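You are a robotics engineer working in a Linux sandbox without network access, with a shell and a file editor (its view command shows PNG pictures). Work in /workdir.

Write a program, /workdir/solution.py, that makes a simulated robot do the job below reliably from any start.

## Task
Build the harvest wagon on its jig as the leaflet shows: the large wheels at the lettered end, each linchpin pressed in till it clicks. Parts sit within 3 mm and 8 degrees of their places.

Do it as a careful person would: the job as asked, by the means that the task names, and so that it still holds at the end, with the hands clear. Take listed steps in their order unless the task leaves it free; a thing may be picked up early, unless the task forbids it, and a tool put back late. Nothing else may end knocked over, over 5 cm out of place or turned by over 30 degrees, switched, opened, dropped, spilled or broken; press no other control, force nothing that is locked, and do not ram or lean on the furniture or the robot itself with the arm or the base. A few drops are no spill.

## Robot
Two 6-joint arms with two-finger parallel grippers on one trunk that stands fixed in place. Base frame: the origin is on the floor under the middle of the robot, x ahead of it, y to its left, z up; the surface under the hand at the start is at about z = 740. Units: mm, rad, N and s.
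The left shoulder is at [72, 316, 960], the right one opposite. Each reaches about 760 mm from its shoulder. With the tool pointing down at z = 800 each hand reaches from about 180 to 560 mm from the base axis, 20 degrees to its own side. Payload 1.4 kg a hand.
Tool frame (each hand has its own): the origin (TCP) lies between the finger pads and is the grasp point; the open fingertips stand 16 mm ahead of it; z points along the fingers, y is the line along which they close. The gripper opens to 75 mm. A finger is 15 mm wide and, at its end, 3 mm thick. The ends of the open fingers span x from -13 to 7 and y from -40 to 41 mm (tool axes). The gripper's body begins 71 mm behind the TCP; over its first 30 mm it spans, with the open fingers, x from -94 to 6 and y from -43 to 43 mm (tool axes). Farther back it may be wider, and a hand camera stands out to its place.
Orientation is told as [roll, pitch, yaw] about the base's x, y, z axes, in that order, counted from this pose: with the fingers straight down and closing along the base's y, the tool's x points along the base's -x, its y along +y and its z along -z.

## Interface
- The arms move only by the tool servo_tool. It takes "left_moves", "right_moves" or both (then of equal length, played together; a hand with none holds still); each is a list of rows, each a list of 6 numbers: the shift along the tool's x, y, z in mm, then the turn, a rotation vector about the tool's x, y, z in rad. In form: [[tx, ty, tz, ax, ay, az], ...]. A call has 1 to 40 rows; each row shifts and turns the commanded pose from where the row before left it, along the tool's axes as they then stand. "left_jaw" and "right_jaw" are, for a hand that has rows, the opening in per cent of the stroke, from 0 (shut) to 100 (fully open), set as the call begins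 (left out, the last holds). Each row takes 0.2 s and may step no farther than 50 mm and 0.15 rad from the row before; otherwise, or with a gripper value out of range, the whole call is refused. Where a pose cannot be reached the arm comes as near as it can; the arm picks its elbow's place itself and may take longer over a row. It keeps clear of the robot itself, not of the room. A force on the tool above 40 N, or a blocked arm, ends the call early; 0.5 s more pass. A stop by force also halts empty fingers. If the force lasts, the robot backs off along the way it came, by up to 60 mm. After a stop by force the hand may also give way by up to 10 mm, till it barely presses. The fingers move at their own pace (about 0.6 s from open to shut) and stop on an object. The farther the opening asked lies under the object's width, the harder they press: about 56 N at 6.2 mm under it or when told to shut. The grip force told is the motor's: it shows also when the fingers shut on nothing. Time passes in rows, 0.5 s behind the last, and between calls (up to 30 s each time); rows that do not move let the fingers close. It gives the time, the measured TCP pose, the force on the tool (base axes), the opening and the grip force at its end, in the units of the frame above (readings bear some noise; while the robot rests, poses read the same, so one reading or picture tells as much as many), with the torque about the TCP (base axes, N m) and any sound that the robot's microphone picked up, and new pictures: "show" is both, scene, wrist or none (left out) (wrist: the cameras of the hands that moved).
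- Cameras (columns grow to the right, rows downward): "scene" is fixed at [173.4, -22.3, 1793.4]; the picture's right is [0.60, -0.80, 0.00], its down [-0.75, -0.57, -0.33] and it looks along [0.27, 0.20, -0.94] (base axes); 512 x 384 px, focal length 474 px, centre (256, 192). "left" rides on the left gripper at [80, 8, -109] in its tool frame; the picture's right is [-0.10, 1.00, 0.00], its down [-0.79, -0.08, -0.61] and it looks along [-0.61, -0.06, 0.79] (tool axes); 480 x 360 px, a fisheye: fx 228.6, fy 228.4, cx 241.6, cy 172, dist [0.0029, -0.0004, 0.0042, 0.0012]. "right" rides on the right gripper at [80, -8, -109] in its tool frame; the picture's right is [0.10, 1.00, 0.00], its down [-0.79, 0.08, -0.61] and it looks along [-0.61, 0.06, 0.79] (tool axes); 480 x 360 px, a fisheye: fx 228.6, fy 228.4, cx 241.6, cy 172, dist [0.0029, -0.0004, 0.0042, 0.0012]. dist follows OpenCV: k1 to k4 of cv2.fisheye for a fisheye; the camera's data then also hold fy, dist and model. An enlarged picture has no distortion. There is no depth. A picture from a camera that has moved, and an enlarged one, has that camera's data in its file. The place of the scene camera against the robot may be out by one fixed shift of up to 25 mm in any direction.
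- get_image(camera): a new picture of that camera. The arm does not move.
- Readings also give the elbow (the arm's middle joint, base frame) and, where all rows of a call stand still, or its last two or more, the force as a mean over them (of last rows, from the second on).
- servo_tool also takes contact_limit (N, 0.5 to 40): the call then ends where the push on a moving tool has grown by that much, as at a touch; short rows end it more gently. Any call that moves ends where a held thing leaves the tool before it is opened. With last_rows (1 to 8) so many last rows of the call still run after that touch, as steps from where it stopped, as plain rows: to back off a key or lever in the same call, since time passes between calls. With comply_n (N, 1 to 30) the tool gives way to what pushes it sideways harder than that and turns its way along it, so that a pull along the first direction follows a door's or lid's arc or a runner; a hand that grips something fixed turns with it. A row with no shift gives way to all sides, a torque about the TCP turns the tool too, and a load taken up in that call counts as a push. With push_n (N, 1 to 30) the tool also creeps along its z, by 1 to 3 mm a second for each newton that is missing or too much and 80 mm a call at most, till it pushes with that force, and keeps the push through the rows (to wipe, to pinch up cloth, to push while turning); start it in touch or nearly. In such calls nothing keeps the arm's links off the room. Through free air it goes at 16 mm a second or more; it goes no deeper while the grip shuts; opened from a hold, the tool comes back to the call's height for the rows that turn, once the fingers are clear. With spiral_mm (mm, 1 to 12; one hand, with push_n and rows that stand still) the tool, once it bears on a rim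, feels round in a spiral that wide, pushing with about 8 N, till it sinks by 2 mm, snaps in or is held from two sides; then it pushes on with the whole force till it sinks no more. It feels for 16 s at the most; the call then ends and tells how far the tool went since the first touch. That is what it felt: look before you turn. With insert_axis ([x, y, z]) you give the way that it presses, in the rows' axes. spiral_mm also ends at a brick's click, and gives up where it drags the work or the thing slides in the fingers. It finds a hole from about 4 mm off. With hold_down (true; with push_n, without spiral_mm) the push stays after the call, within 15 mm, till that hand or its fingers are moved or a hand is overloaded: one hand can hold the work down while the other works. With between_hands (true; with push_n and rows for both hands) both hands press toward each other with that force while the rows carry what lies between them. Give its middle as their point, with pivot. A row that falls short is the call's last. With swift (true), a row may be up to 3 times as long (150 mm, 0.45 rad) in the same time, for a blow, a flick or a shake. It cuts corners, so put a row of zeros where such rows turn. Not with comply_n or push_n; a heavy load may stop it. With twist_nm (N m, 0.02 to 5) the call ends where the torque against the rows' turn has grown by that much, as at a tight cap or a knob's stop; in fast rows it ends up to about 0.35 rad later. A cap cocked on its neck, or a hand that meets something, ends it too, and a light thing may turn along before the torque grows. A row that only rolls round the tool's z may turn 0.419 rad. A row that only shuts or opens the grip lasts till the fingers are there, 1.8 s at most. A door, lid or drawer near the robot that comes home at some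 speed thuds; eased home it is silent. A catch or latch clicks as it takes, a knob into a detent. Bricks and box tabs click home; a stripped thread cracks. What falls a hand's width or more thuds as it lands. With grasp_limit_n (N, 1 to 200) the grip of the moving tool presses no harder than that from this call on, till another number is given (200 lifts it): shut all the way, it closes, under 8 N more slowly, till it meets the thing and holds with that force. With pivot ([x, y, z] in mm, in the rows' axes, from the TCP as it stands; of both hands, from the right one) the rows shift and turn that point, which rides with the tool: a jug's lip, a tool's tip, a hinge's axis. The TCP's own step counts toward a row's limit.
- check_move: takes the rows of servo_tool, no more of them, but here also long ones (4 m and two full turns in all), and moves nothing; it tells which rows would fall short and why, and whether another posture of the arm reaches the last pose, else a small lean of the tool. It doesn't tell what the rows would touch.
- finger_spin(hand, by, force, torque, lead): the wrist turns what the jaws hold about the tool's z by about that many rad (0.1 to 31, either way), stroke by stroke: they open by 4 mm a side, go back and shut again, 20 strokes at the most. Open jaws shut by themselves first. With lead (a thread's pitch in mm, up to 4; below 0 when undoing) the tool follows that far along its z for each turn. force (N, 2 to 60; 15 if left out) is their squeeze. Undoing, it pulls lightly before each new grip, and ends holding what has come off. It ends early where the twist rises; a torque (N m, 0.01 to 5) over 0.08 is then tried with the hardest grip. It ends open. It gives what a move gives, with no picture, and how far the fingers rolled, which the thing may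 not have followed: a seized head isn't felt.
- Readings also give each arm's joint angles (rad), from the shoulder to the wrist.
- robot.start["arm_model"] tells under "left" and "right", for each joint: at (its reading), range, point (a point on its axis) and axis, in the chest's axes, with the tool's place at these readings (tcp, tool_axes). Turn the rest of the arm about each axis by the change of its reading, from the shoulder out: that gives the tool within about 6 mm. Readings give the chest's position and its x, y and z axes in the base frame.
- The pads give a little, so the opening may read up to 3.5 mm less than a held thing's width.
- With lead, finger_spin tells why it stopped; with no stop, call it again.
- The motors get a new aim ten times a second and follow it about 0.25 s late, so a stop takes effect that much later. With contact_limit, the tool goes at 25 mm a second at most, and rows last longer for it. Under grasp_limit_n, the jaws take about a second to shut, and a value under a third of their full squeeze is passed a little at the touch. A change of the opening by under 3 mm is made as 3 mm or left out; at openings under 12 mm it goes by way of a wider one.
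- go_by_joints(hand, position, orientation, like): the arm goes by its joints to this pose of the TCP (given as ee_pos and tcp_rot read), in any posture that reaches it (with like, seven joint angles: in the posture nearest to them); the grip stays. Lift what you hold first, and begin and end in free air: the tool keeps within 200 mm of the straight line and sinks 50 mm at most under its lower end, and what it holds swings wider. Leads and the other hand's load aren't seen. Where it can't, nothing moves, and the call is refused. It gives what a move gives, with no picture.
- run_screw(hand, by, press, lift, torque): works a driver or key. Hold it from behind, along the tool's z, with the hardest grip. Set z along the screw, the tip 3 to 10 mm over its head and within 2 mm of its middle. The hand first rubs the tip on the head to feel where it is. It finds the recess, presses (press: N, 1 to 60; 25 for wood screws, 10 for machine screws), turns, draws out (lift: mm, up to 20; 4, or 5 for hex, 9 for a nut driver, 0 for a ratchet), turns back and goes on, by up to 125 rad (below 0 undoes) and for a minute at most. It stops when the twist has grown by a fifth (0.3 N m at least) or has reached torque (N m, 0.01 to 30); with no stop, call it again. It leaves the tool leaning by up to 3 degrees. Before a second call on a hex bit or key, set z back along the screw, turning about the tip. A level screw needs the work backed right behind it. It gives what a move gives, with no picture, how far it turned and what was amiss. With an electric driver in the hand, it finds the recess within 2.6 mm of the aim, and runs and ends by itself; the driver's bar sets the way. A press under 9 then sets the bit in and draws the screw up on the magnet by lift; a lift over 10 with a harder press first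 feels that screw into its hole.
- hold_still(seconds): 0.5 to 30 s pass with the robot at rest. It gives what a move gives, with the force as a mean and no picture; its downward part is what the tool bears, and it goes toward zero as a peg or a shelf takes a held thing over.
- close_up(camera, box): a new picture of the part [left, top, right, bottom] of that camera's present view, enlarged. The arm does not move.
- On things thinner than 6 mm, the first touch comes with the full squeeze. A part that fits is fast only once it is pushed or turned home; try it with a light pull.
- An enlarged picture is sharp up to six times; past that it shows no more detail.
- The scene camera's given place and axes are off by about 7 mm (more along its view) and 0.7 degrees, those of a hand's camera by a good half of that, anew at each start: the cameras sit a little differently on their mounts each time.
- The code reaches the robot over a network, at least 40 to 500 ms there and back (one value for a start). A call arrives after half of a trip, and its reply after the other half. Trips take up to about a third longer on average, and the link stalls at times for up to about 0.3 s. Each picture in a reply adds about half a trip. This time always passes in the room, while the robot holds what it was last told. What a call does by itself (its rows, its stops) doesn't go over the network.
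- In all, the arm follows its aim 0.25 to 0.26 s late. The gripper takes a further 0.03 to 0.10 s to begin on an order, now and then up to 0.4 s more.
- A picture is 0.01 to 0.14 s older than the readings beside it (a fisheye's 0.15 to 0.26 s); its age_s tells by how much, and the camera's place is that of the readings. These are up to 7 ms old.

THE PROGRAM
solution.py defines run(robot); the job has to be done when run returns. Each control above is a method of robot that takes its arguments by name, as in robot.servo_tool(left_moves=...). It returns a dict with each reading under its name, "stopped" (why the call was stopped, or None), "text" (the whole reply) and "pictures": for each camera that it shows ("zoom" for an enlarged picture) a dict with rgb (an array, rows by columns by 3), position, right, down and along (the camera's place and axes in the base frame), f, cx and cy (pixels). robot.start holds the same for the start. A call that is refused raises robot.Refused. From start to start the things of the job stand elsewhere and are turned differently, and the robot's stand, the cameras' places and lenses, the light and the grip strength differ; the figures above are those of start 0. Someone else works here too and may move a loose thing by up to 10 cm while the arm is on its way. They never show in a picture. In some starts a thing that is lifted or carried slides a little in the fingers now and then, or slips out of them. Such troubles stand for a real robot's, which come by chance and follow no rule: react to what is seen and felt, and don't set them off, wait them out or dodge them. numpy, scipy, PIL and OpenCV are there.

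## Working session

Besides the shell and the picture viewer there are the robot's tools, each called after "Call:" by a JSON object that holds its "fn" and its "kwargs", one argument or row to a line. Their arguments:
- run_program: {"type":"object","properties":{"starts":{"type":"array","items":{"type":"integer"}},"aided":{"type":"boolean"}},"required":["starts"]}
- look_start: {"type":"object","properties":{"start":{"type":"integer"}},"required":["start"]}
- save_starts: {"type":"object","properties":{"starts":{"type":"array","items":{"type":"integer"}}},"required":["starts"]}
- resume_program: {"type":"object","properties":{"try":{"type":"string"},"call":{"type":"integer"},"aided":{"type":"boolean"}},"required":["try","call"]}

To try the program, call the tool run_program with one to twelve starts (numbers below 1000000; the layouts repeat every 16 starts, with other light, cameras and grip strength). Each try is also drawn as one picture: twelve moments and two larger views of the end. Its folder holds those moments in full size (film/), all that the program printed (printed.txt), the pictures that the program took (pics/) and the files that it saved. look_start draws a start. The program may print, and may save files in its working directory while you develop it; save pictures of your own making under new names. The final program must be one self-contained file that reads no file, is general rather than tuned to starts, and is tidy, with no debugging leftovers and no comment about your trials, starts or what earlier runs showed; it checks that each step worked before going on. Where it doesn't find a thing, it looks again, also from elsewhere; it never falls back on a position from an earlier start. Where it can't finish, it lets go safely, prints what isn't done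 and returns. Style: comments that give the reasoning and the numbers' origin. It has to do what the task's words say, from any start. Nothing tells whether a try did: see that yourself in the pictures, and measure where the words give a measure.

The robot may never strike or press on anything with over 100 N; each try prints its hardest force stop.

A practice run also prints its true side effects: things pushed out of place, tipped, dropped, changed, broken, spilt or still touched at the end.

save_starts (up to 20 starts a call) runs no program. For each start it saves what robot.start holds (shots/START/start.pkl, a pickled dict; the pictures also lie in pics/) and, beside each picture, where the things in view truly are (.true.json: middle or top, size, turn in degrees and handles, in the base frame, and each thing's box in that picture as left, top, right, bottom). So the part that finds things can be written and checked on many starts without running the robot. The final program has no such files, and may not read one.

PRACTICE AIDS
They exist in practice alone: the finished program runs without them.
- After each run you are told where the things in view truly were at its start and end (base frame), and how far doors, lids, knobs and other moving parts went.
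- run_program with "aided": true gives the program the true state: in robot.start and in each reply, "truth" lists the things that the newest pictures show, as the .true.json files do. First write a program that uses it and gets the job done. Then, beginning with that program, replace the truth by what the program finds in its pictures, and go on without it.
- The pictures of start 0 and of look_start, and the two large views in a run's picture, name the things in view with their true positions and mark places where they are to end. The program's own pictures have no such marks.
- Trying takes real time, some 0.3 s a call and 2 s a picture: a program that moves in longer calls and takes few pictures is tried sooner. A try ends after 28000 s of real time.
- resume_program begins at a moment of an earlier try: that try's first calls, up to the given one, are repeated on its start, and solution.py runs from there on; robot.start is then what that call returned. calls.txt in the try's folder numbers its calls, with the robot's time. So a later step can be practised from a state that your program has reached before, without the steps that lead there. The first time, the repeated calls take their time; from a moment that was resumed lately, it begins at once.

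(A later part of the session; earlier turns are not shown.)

```bash
cd /workdir && cat src/hand.py && cat src/cell.py
```

```text
# ---------------------------------------------------------------------------------------------------- the arms

STIFFNESS = np.array([80, 80, 80, 10, 10, 10.0])      # N m/rad, from the joints' lag when pressing on the table
DITHER = np.array([10, 15, 17, 15, 13, 10]) / 1000    # rad; about twice the lag that friction leaves
SIGNS = np.array(list(itertools.product((1,), *5 * [(1, -1)])))
HAND_MASS_CENTRE = np.array([-44.0, 0, -90])
# An arm's errors in rad: six joint offsets, six sags for a metre of the hand's lever, three tilts of the camera.
# The sags are those of this kind of arm, measured by its camera; the calibration refines all fifteen.
USUAL_ERRORS = np.r_[np.zeros(6), 0, 0.026, 0.005, 0.058, 0.058, 0, np.zeros(3)]
ERROR_SPREAD = np.r_[np.full(6, 0.04), 1e-4, 0.012, 0.012, 0.03, 0.03, 1e-4, np.full(3, 0.008)]
LINK_RADIUS = 42.0
KNOB = np.array([1.15 * unit(v) for v in itertools.product((-1, 0, 1), repeat=3) if any(v)])   # holds a unit ball


class Eye:
    """A camera where it stands now. Its pictures hold for as long as nothing moves."""

    def __init__(self, robot, name, camera):
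        self.robot, self.name = robot, name
        self.lens = Picture(robot.start['pictures'][name], camera)

    def sees(self, point):
        return self.lens.inside(self.lens.project(point), 10)[0]

    def wide(self):
        return Picture(self.robot.get_image(camera=self.name)['pictures'][self.name], self.lens.camera)

    def zoom(self, point, size):
        """An enlarged picture, `size` mm across at that point; beyond six times or 5 px/mm it would tell no more."""
        lens = self.lens
        width = np.clip(max(size, 96) * lens.scale(point), lens.size[0] / 6, 240)
        half = np.array([width, width if lens.fisheye else 0.75 * width]) / 2
        middle = np.clip(lens.project(point)[0], half, lens.size - half)
        reply = self.robot.close_up(camera=self.name, box=[int(v) for v in np.r_[middle - half, middle + half]])
        return Picture(reply['pictures']['zoom'], lens.camera)


class Hand:
    """One arm with its gripper and camera. `q` are the joints as read, `tool` is where the TCP truly is."""

    def __init__(self, cell, side):
        self.cell, self.robot, self.side = cell, cell.robot, side
        self.errors = USUAL_ERRORS
        self.trim = np.eye(4)            # what the last look added to that; it holds near where it was taken
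        self.held = self.grip = None     # the thing in the fingers and its pose in the tool's frame
        self.grasp = None
        self.haven = None                # a free pose to which it can go straight back from where it works
        self.failed = []                 # the havens from which a step went wrong
        self.lead = np.zeros(6)          # by how much the joints' aims have to lead the readings that are wanted
        self.read(self.robot.start)
        self.rest()
        self.adrift = False
        self.seat = inv(forward(side, self.q)) @ Picture(self.robot.start['pictures'][side]).told

    def read(self, reply):
        def value(name):
            return reply[f'{self.side}_{name}']

        R = Rotation.from_euler('xyz', value('tcp_rot')).as_matrix() @ DOWN
        self.q = backward(self.side, pose(R, value('ee_pos')))
        self.opening, self.force = value('opening'), np.array(value('ft_force'))

    def rest(self):
        """At the start and after a stop the robot commands the pose that it measured then, which is known roughly only."""
        self.aim, self.adrift = self.q + self.lead, True
        self.command = forward(self.side, self.aim)

    def renew_command(self):
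        """Gives the present aim as an absolute pose, so that the commanded one is known exactly again."""
        T = forward(self.side, self.aim)
        at, angles = T[:3, 3].round(1), Rotation.from_matrix(T[:3, :3] @ DOWN).as_euler('xyz').round(3)
        with contextlib.suppress(self.robot.Refused):
            self.cell.read(self.robot.go_by_joints(hand=self.side, position=at.tolist(), orientation=angles.tolist(),
                                                   like=np.insert(self.aim, 2, 0).tolist()))
            self.command, self.adrift = pose(Rotation.from_euler('xyz', angles).as_matrix() @ DOWN, at), False

    # ---- where it is

    def levers(self, q):
        points, axes, T = chain(self.side, q)
        return (np.cross(apply(T, HAND_MASS_CENTRE) - points, -Z) * axes).sum(1) / 1000

    def bend(self, q):
        """By how much the true joint angles differ from the readings q."""
        return self.errors[:6] + self.errors[6:12] * self.levers(q)

    def tool_at(self, q):
        return self.trim @ self.cell.base @ forward(self.side, q + self.bend(q))

    @property
    def tool(self):
        return self.tool_at(self.q)

    @property
    def mount(self):
        """The camera's pose on the tool. It is tilted about the fingertips, which so keep their place in its view."""
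        return motion(np.r_[0, 0, 0, self.errors[12:]], PINCH * Z) @ self.seat

    def joints_for(self, T):
        """The readings at which the tool truly has this pose. For a stack of poses the sag is taken as it is now."""
        q = backward(self.side, inv(self.trim @ self.cell.base) @ T)
        return q - self.bend(q - self.errors[:6] if q.ndim == 1 else self.q)

    def jacobian(self, q, centre):
        """The twist about `centre` for a radian of each joint."""
        points, axes, _ = chain(self.side, q)
        return np.c_[np.cross(axes, centre - points), axes].T

    def links(self, q):
        """The ends of the upper arm, of the forearm and of the roll motor, which sticks out ahead of the wrist."""
        points, axes, _ = chain(self.side, q + self.bend(self.q))
        motor = points[4] - 70 * axes[4] * SENSE[self.side][4]
        return apply(self.cell.base, [points[1:3], points[2:4], [points[4], motor]])

    def balls(self, q, opening):
        """The gripper and the links beyond the elbow, as the planner tests them against the room."""
        centres = np.vstack([np.linspace(*ends, n) for ends, n in zip(self.links(q)[1:], (8, 3))])
        return np.vstack([carried(self.tool_at(q), gripper_balls(opening)), np.insert(centres, 3, LINK_RADIUS, 1)])

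    def bodies(self, q=None, fingers=FINGERS):
        q = self.q if q is None else q
        links = Shape([Solid((ends[:, None] + LINK_RADIUS * KNOB).reshape(-1, 3)) for ends in self.links(q)])
        return gripper(self.tool_at(q), self.opening, fingers) + [(links, np.eye(4))]

    def eye(self):
        return Eye(self.robot, self.side, self.tool @ self.mount)

    def view_fingertips(self):
        return Eye(self.robot, self.side, self.seat).zoom(PINCH * Z, 110)

    def place_camera(self, pictures):
        """Corrects the camera's place on the hand by pictures of the open fingertips. Tells whether they were seen."""
        fit = Fit(pictures, gripper(np.eye(4), self.opening, TIPS)[:2], [], PINCH * Z, (6, 6, 6, 0.003, 0.003, 0.003),
                  search=8, rounds=(8, 5, 3, 2))
        if fit.agreement > 0.6:
            self.seat = inv(fit.motion) @ self.seat
        return fit.agreement > 0.6

    def correct(self, by):
        """Takes in that the hand truly lies this motion away from where it was believed to be."""
        self.trim = by @ self.trim
        self.carry()

    def untrim(self):
        self.trim = np.eye(4)
        self.carry()

    def carry(self):
        if self.held:
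            self.held.pose = self.tool @ self.grip

    def feels(self, grasp):
        """Whether the opening is that of this grasp. The pads give by up to 3.5 mm, and grooves take up to a tenth."""
        return max(0.9 * grasp.width - 3.5, 0.5) < self.opening < grasp.width + 2

    def hold(self, thing, grasp, tool):
        """Closing centres the thing and squares it to the pads, so it lies much as planned."""
        self.held, self.grasp, self.grip = thing, grasp, inv(tool)
        self.point = apply(tool @ inv(grasp.tool), grasp.point)
        self.nominal = tool  #D
        self.carry()

    # ---- how it moves

    def rows(self, aims):
        """The joints' aims as rows of servo_tool, whose limits are 50 mm and 0.15 rad a row."""
        rows = []
        for q in np.clip(aims, LOWEST + 0.01, HIGHEST - 0.01):
            for T in between(self.command, forward(self.side, q), 49, 0.149):
                # The robot takes rows to 0.1 mm; rounding them here keeps count of its commanded pose.
                step = inv(self.command) @ T
                by, about = step[:3, 3].round(1), rotvec(step[:3, :3]).round(4)
                rows.append([*by.tolist(), *about.tolist()])
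                self.command = self.command @ pose(rot(about), by)
        self.aim = aims[-1]
        return rows

    def play(self, aims, opening=None):
        jaw = {} if opening is None else {f'{self.side}_jaw': float(np.clip(opening / 0.75, 0, 100))}
        self.cell.play({self: aims}, **jaw)

    def jaws(self, opening):
        """Three still rows give the fingers their 0.6 s."""
        self.play([self.aim] * 3, opening)

    def follow(self, joints, opening=None):
        """Goes through these readings in turn, at about 200 mm/s."""
        aims = [self.aim]
        for q in joints:
            start, goal = aims[-1], q + self.lead
            way = length(forward(self.side, goal)[:3, 3] - forward(self.side, start)[:3, 3])
            aims += list(np.linspace(start, goal, int(max(way / 35, np.abs(goal - start).max() / 0.11)) + 2)[1:])
            aims.append(goal)   # a still row, so that the corner isn't cut
        self.play(aims[1:], opening)

    def line(self, poses, step):
        """The aims for straight ways through these poses, `step` mm a row."""
        way = [self.tool]
        for T in poses:
            way += between(way[-1], T, step, step / 100)
        joints = [self.joints_for(T) for T in way[1:]]
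        if room(np.array(joints)).min() < -0.05:
            raise Trouble(f'the {self.side} arm cannot reach that far')
        return [q + self.lead for q in joints]

    def glide(self, *poses, step=10, opening=None):
        self.play(self.line(poses, step), opening)

    def dither(self):
        """A swing of every joint, with the signs that move the fingertips least."""
        J = self.jacobian(self.q, apply(forward(self.side, self.q), PINCH * Z))[:3]
        return min(DITHER * SIGNS, key=lambda swing_: length(J @ swing_))

    def shake(self, before=(), size=1.0):
        """Friction lets the joints stick up to 10 mrad short; a fading shake leaves each in the middle of that band."""
        aim, dither, n = before[-1] if len(before) else self.aim, size * self.dither(), 2 * int(8 * size)
        self.play(list(before) + [aim + dither * (1 - i / n) * (-1) ** i for i in range(n + 1)])

    def settle(self, T, within=1.3, size=1.0):
        """Goes there as exactly as the readings allow; a third of what is still missing is added to the aim's lead."""
        aims, goal = self.line([T], 10), self.joints_for(T)
        for _ in range(2):
            self.shake(aims, size)
            self.lead = np.clip(self.lead + 0.35 * (goal - self.q), -0.04, 0.04)
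            say('      settle', apply(self.tool, PINCH * Z) - apply(T, PINCH * Z), 'lead', (self.lead * 1e3).round(1))  #D
            if length(apply(self.tool, PINCH * Z) - apply(T, PINCH * Z)) < within:
                break
            aims = [goal + self.lead]

    def creep(self, poses, step):
        """Goes through these poses, `step` mm a row, shaking lightly all the way so that chamfers can guide the part."""
        aims, dither = self.line(poses, step), 0.5 * self.dither()
        self.shake([q + dither * (-1) ** i for i, q in enumerate(aims[:-1])] + aims[-1:], 0.5)

    def relax(self):
        """Takes all push off: the aim returns to where the joints are."""
        self.shake(list(np.linspace(self.aim, self.q + self.lead, 4)[1:]), 0.4)

    def push(self, q, force):
        """By how much each joint's aim has to lead for the fingertips to exert this force vector.

        Shifting the aim straight along the force instead would twist the soft wrist and push sideways as well.
        """
        return force @ self.jacobian(q, apply(forward(self.side, q), TIP))[:3] / 1000 / STIFFNESS

    def stroke(self, end, force, keep=0 * Z):
        """Aims that lead on to the readings `end`, rise to this force beyond them and ease off to the force `keep`.

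        They never stand still on the way, since the robot takes an arm that rests far from its aim to be blocked.
        """
        peak, after = (end + self.lead + self.push(end, f) for f in (force, keep))
        rise = [*np.linspace(self.aim, peak, 13)[1:], peak]
        return [q + 0.5 * self.dither() * (-1) ** i for i, q in enumerate(rise)] + list(np.linspace(peak, after, 9)[1:])


# ---------------------------------------------------------------------------------------- what is on the table

NEEDED = {RACK: 2, BLOCK: 1, LARGE: 2, SMALL: 2, SIDE: 2, PUMPKIN: 1, PIN: 4}
HOLDERS = {RACK, BLOCK}
RESTING = np.array([8, 8, 1.5, 0.03, 0.03, 0.2])   # how far a thing that rests on something may be off its guess
# Real things score 0.55 to 0.85 and shadows up to 0.35. Seen edge on against its pale rack, a stake side may score 0.4.
# A pin is so small that a dark corner may pass for one with 0.5.
SURE, SURE_IN_RACK, SURE_OF_PIN = 0.48, 0.35, 0.56
# The robot's trunk as the cameras show it: the beam that the arms stand on, its column, the mast and the shoulders.
TRUNK = Shape([box((-70, 171), (-425, 425), (797, 861)), box((-70, 80), (-100, 100), (0, 800)), box((-70, 40), (-60, 60), (860, 1800))]
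              + [box((15, 105), (y - 45, y + 45), (860, 1000)) for y in (-300, 300)])


class Thing:
    def __init__(self, kind, T, score=1.0):
        self.kind, self.pose, self.found, self.score = kind, T, T, score
        self.mounted, self.setbacks = False, 0

    @property
    def body(self):
        return self.kind.shape, self.pose

    @property
    def centre(self):
        return apply(self.pose, self.kind.shape.centre)

    def gap_to(self, other):
        return gap(carried(self.pose, self.kind.balls), [other.body])

    def overlaps(self, other):
        near = min(self.kind.shape.radius, other.kind.shape.radius) / 3
        return length(self.centre - other.centre) < near or self.gap_to(other) < -2

    def astray(self):
        """How far it is from where it was found, as a share of the 5 cm or the 30 degrees that are allowed."""
        twist = twist_of(self.pose @ inv(self.found), self.found[:3, 3])
        return max(length(twist[:3]) / 50, length(twist[3:]) / np.radians(30))

    def rides_on(self, other):
        """Whether it moves when the other does: it is the other, or it stands in that holder."""
        return self is other or (other.kind in HOLDERS and not self.mounted and self.centre[2] > TABLE + 12
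                                 and self.gap_to(other) < 1)


class TopView:
    """A picture laid flat on the plane `height` above the table and sorted by colour, against the table's green."""
    CELL = 2.5
    GRID = np.stack(np.meshgrid(np.arange(160, 1000, CELL), np.arange(-650, 750, CELL), indexing='ij'), -1)

    def __init__(self, picture, height):
        points = np.insert(self.GRID, 2, TABLE + height, 2)
        pixels = picture.project(points.reshape(-1, 3)).reshape(self.GRID.shape)
        seen = picture.inside(pixels)
        F = features(picture.sample(pixels))
        green = seen & (F[..., 2] / 0.9 - F[..., 1] / 1.8 > 0.1) & (F[..., 1] < 0.05)
        light, warm, yellow = np.moveaxis(F - (np.median(F[green], 0) if green.any() else features(RGB[0])), -1, 0)
        # The bounds lie between the materials' values in features().
        self.red = seen & (warm > 1.1) & (yellow < 0.1)
        self.orange = seen & (warm > 0.9) & (yellow > 0.3)
        self.wood = seen & (warm > 0.25) & (warm < 1.0) & (yellow > -0.03) & (light > -0.2)
        self.white = seen & (warm - yellow > 0.15) & (warm < 0.5) & (yellow < 0) & (light > 0.05)
        self.table = seen & (np.abs(warm) < 0.13) & (light > -0.3) & ~self.white
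        # Black things are told from shadows by being darker than all round them, within a wheel's width.
        around = cv2.morphologyEx(light, cv2.MORPH_CLOSE, np.ones((9, 9), np.uint8))
        self.black = seen & (around - light > 0.16) & (light < -0.12) & (warm < 0.8)
        self.contrast = np.abs(light)

    def blobs(self, mask, least, most):
        """The points of each patch of that area (mm²), those that stand out most from the table first."""
        _, labels, stats, _ = cv2.connectedComponentsWithStats(mask.astype(np.uint8))
        patches = [labels == i for i, cells in enumerate(stats[:, cv2.CC_STAT_AREA]) if i and least < cells * self.CELL ** 2 < most]
        return [self.GRID[patch] for patch in sorted(patches, key=lambda patch: -self.contrast[patch].max())]

    def slabs(self, mask, size, most):
        """Poses on the table of the oblongs of this size that the mask fills best and the table borders."""
        image = mask.astype(np.float32) - self.table
        k = np.arange(-48, 49) * self.CELL
        offsets = np.stack(np.meshgrid(k, k, indexing='ij'), -1)
        scores, yaws = [], np.arange(0, 180, 6)
        for yaw in yaws:
            outside = (np.abs(offsets @ turn(Z, yaw)[:2, :2]) - np.array(size) / 2).max(-1)
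            inner, border = outside < 0, (outside > 2) & (outside < 12)
            scores.append(cv2.filter2D(image, -1, (inner / inner.sum() - border / border.sum()).astype(np.float32)))
        best, score, found = np.argmax(scores, 0), np.max(scores, 0), []
        while len(found) < most and score.max() > 0.8:   # of a possible 2
            i = np.unravel_index(score.argmax(), score.shape)
            found.append(shift((*self.GRID[i], TABLE)) @ turn(Z, yaws[best[i]]))
            score[np.linalg.norm(self.GRID - self.GRID[i], axis=-1) < 70] = 0
        return found


class Cell:
    """The wagon, the things round it and the two hands, in a world frame that the wagon fixes."""

    def __init__(self, robot):
        self.robot, self.things, self.sightings = robot, [], []
        self.doubted = []       # spots where a thing was thought to be in vain; only a hand's camera may find one there again
        self.base = np.eye(4)   # the robot's base frame in the world
        self.wagon, self.scene, self.leaflet, self.clicks = None, None, [], 0
        self.hands = [Hand(self, 'left'), Hand(self, 'right')]

    def read(self, reply):
        self.clicks += 'heard: snap' in reply['text']
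        for hand in self.hands:
            hand.read(reply)
            hand.carry()

    def play(self, ways, **options):
        """Moves one hand or both through their joints' aims. A stop or a shortfall is Trouble."""
        rows = {hand.side: hand.rows(aims) for hand, aims in ways.items()}
        for batch in np.array_split(range(n := max(map(len, rows.values()))), (n + 39) // 40):
            moves = {f'{side}_moves': [own[i] if i < len(own) else [0] * 6 for i in batch] for side, own in rows.items()}
            reply = self.robot.servo_tool(**moves, **options)
            self.read(reply)
            if reply['stopped'] or 'out of reach' in reply['text']:
                self.read(self.robot.hold_still(seconds=0.6))   # till the soft joints have stopped swinging
                for hand in ways:
                    hand.rest()
                raise Trouble(reply['stopped'] or 'a pose was out of reach')

    def other(self, hand):
        return self.hands[hand is self.hands[0]]

    def all_of(self, kind):
        return [thing for thing in self.things if thing.kind is kind]

    def missing(self):
        return [kind for kind, number in NEEDED.items() if len(self.all_of(kind)) < number]

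    def holders(self):
        return [thing for thing in self.things if thing.kind in HOLDERS]

    def forget(self, thing):
        self.things = [known for known in self.things if not known.rides_on(thing)]

    def bodies(self, *without):
        return ([thing.body for thing in self.things if thing not in without]
                + [(WAGON, self.wagon)] * (self.wagon is not None and WAGON not in without))

    def scenery(self, *without):
        """All that may hide an edge or lie behind it."""
        return self.bodies(*without) + [body for hand in self.hands if hand not in without for body in hand.bodies()] + self.leaflet

    def surroundings(self):
        """What the arms keep away from, besides the job's own things.

        The table ends about 370 mm left of the wagon and a wall follows. To the right of the job's things lies
        other work: it is low near the robot, and a leaflet stands farther back. Fingertips may brush the table.
        """
        y = self.wagon[1, 3]
        right = min([y - 330] + [thing.centre[1] - 60 for thing in self.things]) - 90
        room_ = Shape([box((0, 1500), (-1500, 1500), (0, TABLE - 2)), box((-500, 1500), (y + 480, 1500), (0, 2000)),
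                       box((180, 1500), (-1500, right), (0, TABLE + 90)), box((560, 1500), (-1500, right), (0, 1100))])
        return [(room_, np.eye(4)), (TRUNK, self.base)] + self.leaflet

    # ---- calibration

    def sight_wagon(self, pictures, spread, search):
        """Fits the wagon to pictures of one camera and corrects that camera's pose in them. None if it isn't seen."""
        centre = apply(self.wagon, 50 * Z)
        fit = Fit(pictures, [(WAGON, self.wagon)], self.scenery(WAGON), centre, spread, search=search,
                  rounds=(8, 6, 4, 3, 1.5) if search > 10 else (4, 2.5, 1.5))
        if fit.agreement < 0.55 or fit.count < 50:
            return None
        for picture in pictures:
            picture.camera = inv(fit.motion) @ picture.camera
        return fit

    def calibrate(self):
        """Least squares for the base's pose and the arms' errors, from all the camera poses that the wagon gave."""
        centre = apply(self.wagon, 50 * Z)
        usual = np.r_[np.zeros(6), USUAL_ERRORS, USUAL_ERRORS]
        spread = np.r_[30, 30, 8, 0.004, 0.008, 0.06, ERROR_SPREAD, ERROR_SPREAD]
        # Backlash and bending that the model lacks leave about 0.8 mm and 0.2 degrees.
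        slack = np.diag([0.8 ** 2] * 3 + [0.0035 ** 2] * 3)
        for _ in range(3):
            x = np.concatenate([twist_of(self.base, centre)] + [hand.errors for hand in self.hands])
            normal, pull = np.diag(spread ** -2), (usual - x) / spread ** 2
            for hand, q, camera, covariance in self.sightings:
                T, arm = hand.tool_at(q), hand.jacobian(q + hand.bend(q), apply(inv(self.base), centre))
                tilt = np.c_[np.cross(T[:3, :3].T, centre - apply(T, PINCH * Z)), T[:3, :3].T].T
                own = np.c_[arm, arm * hand.levers(q), tilt]
                J = np.hstack([np.eye(6)] + [own * (hand is other) for other in self.hands])
                weighted = J.T @ np.linalg.inv(covariance + slack)
                normal += weighted @ J
                pull += weighted @ twist_of(camera @ inv(T @ hand.mount), centre)
            x += np.linalg.solve(normal, pull)
            self.base = motion(x[:6], centre)
            for hand, errors in zip(self.hands, np.split(x[6:], 2)):
                hand.errors = errors

    # ---- finding things

    def find_wagon(self, picture):
        view = TopView(picture, BED_TOP)
        best = None
        for slab, yaw in itertools.product(view.slabs(view.red, (190, 90), 2), (0, 180)):
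            T = slab @ turn(Z, yaw)
            fit = Fit([picture], [(WAGON, T)], self.scenery(), T[:3, 3], (20, 20, 20, 0.04, 0.04, 0.1), search=20)
            if fit.agreement > 0.5 and fit.count > (best[0] if best else 50):
                best = fit.count, fit.motion @ T
        if best:
            T = best[1]
            self.wagon = shift((*T[:2, 3], TABLE)) @ turn(Z, np.degrees(np.arctan2(T[1, 0], T[0, 0])))

    def best_of(self, kind, guesses, pictures, search, without=(), least=SURE):
        """The thing at the guess that scores best after fitting; None if no guess is borne out."""
        others, picture, ranked = self.scenery(*without), pictures[-1], []
        for T in guesses:
            scale = picture.scale(T[:3, 3])
            line = Outline(picture, (kind.shape, T), others, np.clip(kind.shape.radius * scale / 10, 1.5, 6))
            if len(line.points) > 8:
                ranked.append((line.best_shift(max(search * scale, 2))[1] if len(guesses) > 1 else 1, len(ranked), T))
        found = []
        for _, _, T in sorted(ranked, reverse=True)[:5]:
            fit = Fit(pictures, [(kind.shape, T)], others, apply(T, kind.shape.centre), RESTING, search=search,
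                      rounds=(6, 4, 3, 1.5))
            DEV.setdefault('cands', []).append((kind.name, fit.motion @ T, getattr(picture, "call", 0), fit.agreement, fit.score, fit.count, fit.expected))  #D
            if fit.score > least and fit.count >= max(22, fit.expected / 3):
                found.append(Thing(kind, fit.motion @ T, fit.score))
        return max(found, key=lambda thing: thing.score, default=None)

    def adopt(self, found):
        """Adds those of the things found that are missing and have room where they seem to be, the surest first."""
        for thing in sorted(filter(None, found), key=lambda thing: -thing.score):
            rivals = [known for known in self.things if (known.kind in HOLDERS) == (thing.kind in HOLDERS)]
            if thing.kind in self.missing() and self.near_job(thing.centre) and not any(map(thing.overlaps, rivals)):
                self.things.append(thing)

    def near_job(self, point):
        """The kit is laid out round the wagon; what lies elsewhere belongs to the floor, the robot or other work."""
        x, y, _ = point - self.wagon[:3, 3]
        return -300 < x < 300 and -480 < y < 400

    def survey(self, eye, wide):
        """Seeks whatever is missing. Colours suggest the places; a model's fit to an enlargement decides."""
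        if HOLDERS & set(self.missing()):
            view = TopView(wide, 16)
            for kind, size, mask in ((RACK, (200, 100), view.wood | view.white), (BLOCK, (170, 40), view.wood)):
                if kind in self.missing():
                    self.adopt([self.best_of(kind, [T], [wide], 10) for T in view.slabs(mask, size, NEEDED[kind] + 2)])
        for rack in self.all_of(RACK):
            if {LARGE, SMALL, SIDE} & set(self.missing()) and eye.sees(rack.centre):
                self.adopt(self.contents(rack, eye))
        for kind in (PUMPKIN, SIDE, LARGE, SMALL, PIN):
            for thing in self.strays(kind, eye, wide) if kind in self.missing() else ():
                self.adopt([thing])
                if kind not in self.missing():
                    break

    def contents(self, rack, eye):
        """The wheels and the stake side in a rack, by the arrangement that explains its picture best."""
        pictures = [eye.zoom(rack.centre + 20 * Z, 270)]
        inside = [thing for thing in self.things if thing is not rack and thing.rides_on(rack)]
        ways = [[self.best_of(kind, [rack.pose @ turn(Z, yaw) @ T], pictures, 3, inside, SURE_IN_RACK)
                 for kind, T in rack_places(mirror).items()] for yaw in (0, 180) for mirror in (1, -1)]
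        return max(ways, key=lambda found: sum(thing.score for thing in found if thing))

    def strays(self, kind, eye, wide):
        """Tries this kind of thing on each patch of its colours that no known thing explains."""
        view, origin, radius = TopView(wide, 10), wide.camera[:3, 3], kind.shape.radius
        mask = {PUMPKIN: view.orange, PIN: view.black, SIDE: view.white}.get(kind, view.black | view.white)
        rays = np.insert(view.GRID[mask], 2, TABLE + 10, 1) - origin
        behind = cast(self.scenery(), origin, rays / np.linalg.norm(rays, axis=1)[:, None])[1]
        mask[mask] = np.isin(behind, [MATERIAL[name] for name in ('table', 'wood', 'red')])
        if kind is not PIN:   # joins up a wheel's spokes or a side's rails
            mask = cv2.morphologyEx(mask.astype(np.uint8), cv2.MORPH_CLOSE, np.ones((7, 7), np.uint8))
        blobs = [blob for blob in view.blobs(mask, radius ** 2 / 5, 8 * radius ** 2) if self.near_job(np.r_[blob.mean(0), 0])]
        for blob in blobs[:14]:
            ray = unit(np.r_[blob.mean(0), TABLE + 10] - origin)
            under = origin + ray * cast(self.bodies(), origin, ray[None])[0][0]
            guesses = kind.resting_on(under, ray)
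            if under[2] > TABLE + 1:   # it may also lie on the table, in front of what the ray meets
                guesses += kind.resting_on(origin + ray * (TABLE - origin[2]) / ray[2], ray)
            if kind is PIN:
                guesses += [T for block in self.all_of(BLOCK) for T in block.pose @ BLOCK_HOLES
                            if length(np.cross(apply(T, 7.5 * Z) - origin, ray)) < 12]
            picture = eye.zoom(under + 10 * ray / ray[2], 3 * radius + 40)
            thing = self.best_of(kind, guesses, [picture], 4 + radius / 5, least=SURE_OF_PIN if kind is PIN else SURE)
            if thing and (picture.fisheye or all(length(thing.centre - spot) > 10 for spot in self.doubted)):
                yield thing

    def find_leaflet(self, picture):
        """The white patch beyond the wagon's tongue. It leans back by about 30 degrees, so a prism on that patch,
        leaning by 20, holds it."""
        view = TopView(picture, 0)
        x, y = np.moveaxis(view.GRID - self.wagon[:2, 3], -1, 0)
        blob = max(view.blobs(view.white & (x > 155) & (x < 420) & (np.abs(y) < 330), 5000, np.inf), key=len, default=None)
        if blob is not None:
            corners = blob[ConvexHull(blob).vertices]
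            prism = Solid([(x + 0.35 * z, y, TABLE + z) for x, y in corners for z in (0, 300)])
            self.leaflet = [(Shape([prism]), np.eye(4))]
```

```bash
cd /workdir && cat src/parts.py; cat t41.py; cat lay.py; cat ed.py; cat e_job.py
```

```text
# --------------------------------------------------------------------------------------------------- the parts
# All sizes were measured in enlarged pictures of the kit and of the gripper.

BED_TOP, AXLE_RADIUS, AXLE_END, PIN_HOLE = 68.0, 4.5, 85.7, 76.5
AXLES = {'large wheel': (-62.0, 36.0), 'small wheel': (62.0, 30.0)}  # x and z; the lettered end is at -x
BOLSTER, HUB = 44.8, 12.0                                            # half their lengths along the axle
WHEEL_HOME = 57.5                                                    # the middle of the hub's play on the axle
SOCKETS = (30.0, 37.0)
KEEL = 27.0                                                          # half the width on which it rests, loose
ON_AXLE = turn(X, -90)                                               # lays z along the wagon's y


def wagon_shape():
    """The origin is on the table under the peg; x points to the headboard."""
    solids = [box((-95, 95), (-45, 45), (54, BED_TOP), 'red'), box((87, 95), (-45, 45), (67, 108), 'red'),
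              lathe([(67, 4), (81.3, 4), (82.5, 2.8)], 'wood', sides=16),
              box((-52, 52), (-35.5, 35.5), (0, 42), 'wood', 0), box((-12, 12), (-52, 52), (0, 4)),     # jig
              box((-53, 53), (-KEEL, KEEL), (40, 54), 'wood', 0),
              box((90, 149), (-5, 5), (36, 44)), box((141, 149), (-20, 20), (36, 44)),                  # tongue
              box((-95.1, -94), (-38, 38), (55.5, 66.5))]                                               # letters
    t = np.linspace(0, 2 * np.pi, 16, endpoint=False)
    for (x, z), s in itertools.product(AXLES.values(), (1, -1)):
        solids.append(lathe([(s * 40, AXLE_RADIUS), (s * (AXLE_END - 1), AXLE_RADIUS), (s * AXLE_END, 3.5)], 'wood',
                            place=shift((x, 0, z)) @ ON_AXLE, sides=24))
        rim = np.c_[1.8 * np.cos(t), s * PIN_HOLE + 1.8 * np.sin(t), np.sqrt(4.56 ** 2 - (1.8 * np.cos(t)) ** 2)]
        solids.append(Solid(np.vstack([rim, rim * (1, 1, 0)]) + (x, 0, z), 'bore', 3))
    solids += [box((x - 7, x + 7), (-BOLSTER, BOLSTER), (z - 8, 63), 'wood', 0.5) for x, z in AXLES.values()]
    solids += [box((x - 4.3, x + 4.3), (y - 4.3, y + 4.3), (67, BED_TOP + 0.02), 'socket')
               for x, y in itertools.product(*((-v, v) for v in SOCKETS))]
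    return Shape(solids)


WAGON = wagon_shape()

# The gripper, a little larger than life. A finger is a wedge, given by sections: z, x from, x to, thickness.
WEDGE = [(16, -3.8, 7, 2.3), (4, -14, 7.3, 4.4), (-22, -37, 7.5, 11.5), (-66, -76, 8, 28)]
FINGERS = {s: Shape([Solid([(x, s * y, z) for z, x0, x1, thick in pair for x in (x0, x1) for y in (0, thick)])
                     for pair in zip(WEDGE, WEDGE[1:])]) for s in (1, -1)}
PALM = Shape([box((-94, 7), (-44, 44), (-101, -68)),
              lathe([(-175, 33), (-100, 33)], place=shift(-44 * X), sides=10),                  # motor
              box((-20, 80), (-13, 13), (-130, -114)),                                          # camera's stalk
              Solid(apply(pose(rot(-0.66 * Y), (80, 0, -109)), box((-12, 12), (-20, 20), (-26, 0)).corners))])
PALM_CORNERS = np.vstack([PALM[0].corners, PALM[3].corners])
# The last 12 mm of each finger as its own camera sees them; they tell where that camera sits.
TIPS = {s: Shape([Solid([(x, s * y, z) for x, z, thick in ((5.5, 16, 1.7), (-3.6, 16, 2), (6.5, 15, 2), (7, 3, 4.6),
                                                          (-14.8, 3, 4.2)) for y in (0, thick)], 'black'),
                  box((-16, 8), (-s, 6 * s), (-20, 3.5))] + FINGERS[s][1:]) for s in (1, -1)}
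TIP = np.array([1.5, 0, 16])   # the middle of the shut fingers' ends
PINCH = 10.0  # things are held this far ahead of the TCP, where the pads reach 6 mm beyond them on all sides


def as_balls(shape, spacings, radii):
    return np.vstack([np.insert(solid.skin(spacing), 3, radius, 1)
                      for solid, spacing, radius in zip(shape, spacings, radii)])


# Only the fingertips are steered by eye, so the parts farther back get a wider berth.
FINGER_BALLS = {s: as_balls(FINGERS[s], (3, 5, 9), (0, 0.7, 2)) for s in (1, -1)}
PALM_BALLS = as_balls(PALM, (13, 25, 15, 10), (3, 6, 3, 2))


def gripper(T, opening, fingers=FINGERS):
    return [(fingers[s], T @ shift(s * opening / 2 * Y)) for s in (1, -1)] + [(PALM, T)]


def gripper_balls(opening):
    return np.vstack([FINGER_BALLS[s] + (0, s * opening / 2, 0, 0) for s in (1, -1)] + [PALM_BALLS])


class Grasp:
    """A tool pose in a part's frame: the spot `pad` (x, z) of the pads closes on `point`, where it is `width` wide."""

    def __init__(self, point, attitude, width, cost, pad=(0, PINCH)):
        self.point, self.width, self.cost = np.array(point, float), width, cost
        self.tool = shift(point) @ attitude @ shift((-pad[0], 0, -pad[1]))
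        # The openings for coming in and for letting go; below 12 mm the fingers would first swing wider.
        self.opening, self.release = max(width + 7, 12.5), max(width + 4, 12.5)


class Kind:
    """A sort of thing: its shape, the turns that leave it alike, the ways to hold it and the ways it can rest."""

    def __init__(self, name, solids, grasps=(), spins=1, flip=None, tilts=(0,)):
        self.name, self.shape, self.round = name, Shape(solids), spins > 2
        self.balls = as_balls(solids, [max(3, self.shape.radius / 8)] * len(solids), [0] * len(solids))
        alike = [turn(Z, 360 * i / spins) for i in range(spins)]
        self.alike = np.array(alike + ([T @ flip for T in alike] if flip is not None else []))
        itself = [(self.shape, np.eye(4))]
        self.grasps = [g for g in grasps if gap(carried(g.tool, gripper_balls(g.opening)), itself) > 1.5]
        rests = [turn(X, tilt) @ shift(-self.shape.centre) for tilt in tilts]
        self.rests = [shift(-apply(T, self.balls[:, :3])[:, 2].min() * Z) @ T for T in rests]

    def resting_on(self, point, ray):
        """All the poses in which it would rest at the height of `point`, with its middle on the ray through it."""
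        return [shift(point + (ray / ray[2] - Z) * apply(T, self.shape.centre)[2]) @ turn(Z, yaw) @ T
                for T in self.rests for yaw in np.arange(0, 360, 350 / self.shape.radius)]

    def nose(self, T, way):
        """The point of its axis that leads when the thing goes that way from this pose."""
        ahead = np.sign(way @ T[:3, 2])
        return Z * ahead * (self.balls[:, 2] * ahead).max()


def from_above(lean, roll=0):
    """The tool's attitude when it closes along y and comes down z, leaning about y and rolled about x (degrees)."""
    return turn(X, roll) @ turn(Y, lean) @ pose(DOWN)


def wheel_kind(name, R):
    """The axis is z. Held across its tread it can go all the way home; by its faces it can be reached from afar."""
    solids = [lathe([(-4.4, R - 0.6), (-3.8, R), (3.8, R), (4.4, R - 0.6)], 'black', sides=40),
              lathe([(-4.43, R - 1.85), (4.43, R - 1.85)], 'white', sides=40),
              lathe([(-4.46, R - 6), (4.46, R - 6)], sides=20),                                 # web and spokes
              lathe([(-HUB, 9), (HUB, 9)], 'white', sides=24)]
    grasps = [Grasp(0 * X, from_above(90 + a), 2 * R, abs(a) / 60 + (z - 10) / 10, (0, z))
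              for a in range(-90, 91, 15) for z in (10, 12.5)]
    grasps += [Grasp((R - 5) * X, turn(X, 90) @ from_above(90 + a), 8.8, 1 + abs(a) / 60, (0, 11)) for a in range(-60, 61, 15)]
    # It rests on its tread, on its hub's end, or propped on both.
    return Kind(name, solids, grasps, 48, turn(X, 180), (90, 0, np.degrees(np.arctan2(HUB - 4.4, R - 9.6))))


def pin_kind():
    """The origin is under the head. The shaft serves to lend it to the other hand."""
    solids = [lathe([(0, 3.7), (1.8, 5.5), (12, 5.5), (15, 3.5)], 'black', sides=24),
              lathe([(-13, 0.6), (-11, 1.6), (0.5, 1.6)], 'steel', sides=12)]
    # Far off, the hand has to lie flat and yet keep its camera up, so the leans are finer there.
    leans = [*range(-135, 136, 15)]
    grasps = [Grasp(z * Z, from_above(a), width, cost + min(abs(a), 360 - a) / 150, (1.5, 13))
              for z, width, cost, angles in ((7.5, 11, 0, leans), (11, 11, 0.2, leans + [-64, -56, -52, -48]),
                                             (-9, 3.2, 0, range(75, 241, 15))) for a in angles]
    # End to end it can be taken from right beside something, but only to be laid down elsewhere.
    grasps += [Grasp(1 * Z, turn(X, s * 90) @ from_above(90), 28, 2, (3, 13)) for s in (1, -1)]
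    return Kind('linchpin', solids, grasps, 48, tilts=(90,))


def pumpkin_kind():
    """Eight lobes, whose grooves are 8 per cent deep, and a stem."""
    profile = [(0, 15.7), (5.3, 23), (15, 26.1), (25, 26.1), (34.7, 23), (40, 15.7)]
    t = np.radians(np.linspace(-22.5, 22.5, 7))
    arc = np.c_[np.cos(t), np.sin(t), 0 * t] * (0.92 + 0.08 * np.cos(4 * t))[:, None]
    lobe = np.vstack([np.vstack([r * arc, 0 * Z]) + z * Z for z, r in profile])
    solids = [Solid(apply(turn(Z, a), lobe), 'orange') for a in range(0, 360, 45)]
    solids.append(lathe([(39.8, 4), (52, 2.8)], 'stem', sides=12))
    grasps = [Grasp((20 + abs(roll) / 10) * Z, from_above(a, roll), 52.5, abs(a) / 90 + abs(roll) / 20, (0, 8 + abs(roll) / 10))
              for a in range(-120, 121, 12) for roll in (0, -15, 15, -30, 30)]
    # Farthest off, only the stem can be reached: the hand has to lie so flat that its camera needs the stem's height.
    grasps += [Grasp(48 * Z, from_above(a), 6.5, 2, (2, 13)) for a in range(-68, -47, 2)]
    return Kind('pumpkin', solids, grasps, 48, tilts=(0, 90))


def side_kind():
    """The origin is midway between the stakes' feet; x runs along the rails."""
    solids = [box((-77.8, 77.8), (-4.35, 4.35), z, 'white') for z in ((13.4, 25.4), (37.7, 50))]
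    solids += [box((x - 4, x + 4), (-3.9, 3.9), (0, 53), 'wood') for x in (-SOCKETS[0], SOCKETS[0])]
    grasps = [Grasp((x, 0, 43.5), from_above(a), 8.7, abs(a) / 90 + abs(x) / 25)
              for x in (0, -15, 15, -45, 45) for a in range(-60, 61, 10)]
    # Lying flat, it is taken across both rails.
    grasps += [Grasp((x, 0, 31.7), turn(X, s * 90) @ from_above(a), 36.6, 1 + abs(a) / 90, (0, 13))
               for x in (0, -55, 55) for s in (1, -1) for a in (0, -30, 30)]
    return Kind('stake side', solids, grasps, 2, tilts=(0, 90))


LARGE, SMALL = wheel_kind('large wheel', 27.9), wheel_kind('small wheel', 21.9)
PIN, PUMPKIN, SIDE = pin_kind(), pumpkin_kind(), side_kind()
RACK = Kind('rack', [box((-100, 100), (-50, 50), (0, 16), 'wood')])
BLOCK = Kind('pin block', [box((-85, 85), (-20, 20), (0, 16), 'wood')],
             [Grasp((x, 0, 10), from_above(a), 40, abs(a) / 90 + abs(x) / 50) for x in range(-60, 61, 20) for a in (-30, 0, 30)], 2)
BLOCK_HOLES = [shift((x, 0, 16)) for x in (-63, -21, 21, 63)]


def rack_places(mirror):
    """Where a rack holds its parts. The two racks are mirror images."""
    return {LARGE: shift((-58, -30 * mirror, 34.5)) @ ON_AXLE, SMALL: shift((52, -30 * mirror, 28.5)) @ ON_AXLE,
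            SIDE: shift((0, 30 * mirror, 3))}
from lay import *
c=layout(14)
print(rehearse.__name__)
st=c.steps; c.steps=st[:7]
import lay
_u=c.undone; c.undone=lambda:[p for p in st if not p.done]
print(rehearse(c,[5]),flush=True)
pl=st[7]
for t in c.things: print(t.kind.name,t.mounted,(t.centre-c.wagon[:3,3]).round(),round(t.astray(),2))
th=[t for t in c.all_of(PIN) if not t.mounted][0]
def rep():
    P=Plan(c,th,pl); print('feasible',P.feasible,{h.side:(P.at_place[h] is not None,np.isfinite(P.onward[0][h]).sum()) for h in c.hands},[bool(P.picking(n,th.pose)) for n in (0,1,2,None)],flush=True)
rep()
for r in c.all_of(RACK): print('gap',gap(np.r_[pl.pose[:3,3],100][None],[r.body]))
c.put_back(); rep()
from dev import *
if not os.path.exists('/workdir/v/preps.pkl'):
    pickle.dump({s%16:[d for t,d in runlog(23 if s in (17,18,19,23,29,30,31) else 24,s)['snaps'] if t=='prep'][0] for s in range(16,32)},open('/workdir/v/preps.pkl','wb'))
PREPS=pickle.load(open('/workdir/v/preps.pkl','rb'))
def layout(n):
    c=restore({'snaps':[('prep',PREPS[n%16])]},-1,n)
    for h in c.hands: setq(h,parking(h)); h.opening=75
    return c
def setq(h,T): h.q=h.joints_for(T); h.carry()
def bname(c,b):
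    for t in c.things:
        if t.kind.shape is b[0] and np.allclose(t.pose,b[1]): return t.kind.name
    if b[0] is WAGON: return 'wagon'
    if b[0] is TRUNK: return 'cabinet'
    if c.leaflet and b[0] is c.leaflet[0][0]: return 'leaflet'
    return 'room' if len(b[0])==4 and b[0].radius>900 else 'arm'
def why(c,space,poses,opening):
    way=poses[:1]
    for T in poses[1:]: way+=between(way[-1],T,14,.2)
    h=space.hand; nf=2*len(FINGER_BALLS[1])
    for n,T in enumerate(way):
        q=h.joints_for(T)
        if room(q)<=.02: return f'joint{np.argmin(np.minimum(q-LOWEST,HIGHEST-q))+1}@{min(n,1)}'
        B=h.balls(q,opening)
        for b in space.bodies+space.other:
            for nm,part in (('finger',B[:nf]),('palm',B[nf:-11]),('link',B[-11:])):
                if gap(part,[b])<=2:
                    k=[i for i,s in enumerate(b[0]) if gap(part,[(Shape([s]),b[1])])<=2]
                    return f'{nm}-{bname(c,b)}{k[:1]}@{min(n,1)}'
    return None
_layout=layout
def layout(n):
    """the perceived layout with its known faults mended"""
    c=_layout(n); n%=16; w=c.wagon[:3,3]
    if n in (2,4,6,11,13):
        rack=max(c.all_of(RACK),key=lambda t:t.centre[1]); big=max(c.all_of(LARGE),key=lambda t:t.centre[1]); sm=max(c.all_of(SMALL),key=lambda t:t.centre[1])
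        sm.pose=min((rack.pose@turn(Z,y)@rack_places(m)[SMALL] for y in (0,180) for m in (1,-1) if length((rack.pose@turn(Z,y)@rack_places(m)[LARGE])[:3,3]-big.centre)<15),key=lambda T:0)
    for k,bad,(x,y,yaw) in ((8,(388,263),(410-530,290-270,90)),(9,(596,-137),(366-480,261-70,-129))):
        if n==k: min(c.all_of(PIN),key=lambda t:length(apply(inv(c.base),t.centre)[:2]-bad)).pose=c.wagon@shift((x,y,5.5))@turn(Z,yaw)@turn(Y,90)@shift(-1*Z)
    if n<8:
        c.things=[t for t in c.things if t.kind not in (PIN,BLOCK)]+[Thing({'linchpin':PIN,'pin block':BLOCK}[k],c.wagon@P) for k,P in pickle.load(open('/workdir/v/pins.pkl','rb'))[n]]
    def take(th,h,g,tool,op): setq(h,th.pose@tool); h.hold(th,g,tool); print('  slide',end=' ')
    def creep(h): return lambda poses,step: setq(h,poses[-1])
    def let_go(h): h.held=None; setq(h,parking(h))
    c.take,c.let_go,c.look_at,c.review=take,let_go,lambda *a:None,lambda **a:None; c.steps=places(c.wagon)
    for h in c.hands: h.creep=creep(h)
    if n==11: c.leaflet=[(Shape([Solid([(w[0]+x+.35*z,w[1]+y,740+z) for x in (250,470) for y in (-240,260) for z in (0,300)])]),np.eye(4))]
    return c
def lean_of(T): return round(np.degrees(np.arccos(np.clip(-T[2,2],-1,1))))
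def rehearse(c,only=None):
    out=[]
    for k,pl in enumerate(c.steps):
        free=[t for t in c.all_of(pl.kind) if not t.mounted]; th=min(free,key=lambda t:length(t.centre-pl.pose[:3,3]))
        s=''.join(w[0] for w in pl.name.split())+':'; t0=time.time()
        try:
          for rep in range(2 if only is None or k in only else 0):
            if pl.kind is SIDE: c.put_back()
            c.clear_lane(pl)
            P,(_,h,g,tool,op)=c.choose(pl); th=P.thing; T=th.pose@tool; setq(h,T); h.opening=g.width; h.hold(th,g,tool); s+=f'{h.side[0].upper()}{lean_of(T)}w{g.width:.0f}'+'n'*(op<g.opening)
            for left in range(PASSES,-1,-1):
                T=P.placing(h,inv(h.grip),h.grasp.release,1)[1]
                if T is not None: break
                m=next(filter(None,(P.meeting(h,h.grasp,h.grip,n) for n in range(1,left+1))),None)
                if not m: break
                G,g,tool=m; setq(h,G); o=c.other(h); setq(o,th.pose@tool); o.opening=g.width; o.hold(th,g,tool); h.held=None; s+=f'>({lean_of(G)},{lean_of(o.tool)})'; setq(h,parking(h)); h=o
            if T is not None:
                s+=f'={lean_of(T)}'+(f'{h.side[0]}h{lean_of(P.at_place[h][0])}' if pl.counter else h.side[0]); break
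            setq(h,P.resting(h)); h.held=None; s+=f' DOWN{(th.centre-c.wagon[:3,3]).round()} '; setq(h,parking(h))
        except Trouble as e: s+='FAIL '+str(e)[:30]
        for h in c.hands: h.held=None; setq(h,parking(h))
        th.pose=pl.pose; th.mounted=True; pl.thing=th; pl.done=True; t=time.time()-t0
        if only is None or k in only: out.append(s+(f'[{t:.0f}s]' if t>15 else ''))
    return ' '.join(out)
def sub(f,a,b,n=1):
    s=open(f'/workdir/src/{f}.py').read(); assert s.count(a)>=1,(f,a); assert n!=1 or s.count(a)==1,(f,a,s.count(a)); open(f'/workdir/src/{f}.py','w').write(s.replace(a,b))
def cut(f,start,end,new):
    s=open(f'/workdir/src/{f}.py').read(); a=s.index(start); b=s.index(end,a) if end else len(s); open(f'/workdir/src/{f}.py','w').write(s[:a]+new+s[b:])
STEPS=None
def main(job):
    global Job
    if STEPS is not None:
        und=job.undone; job.undone=lambda: [p for p in und() if job.steps.index(p) in STEPS]
    Job=lambda robot: job
    _run(job.robot)
def run(robot): dev_run(robot,main)
```

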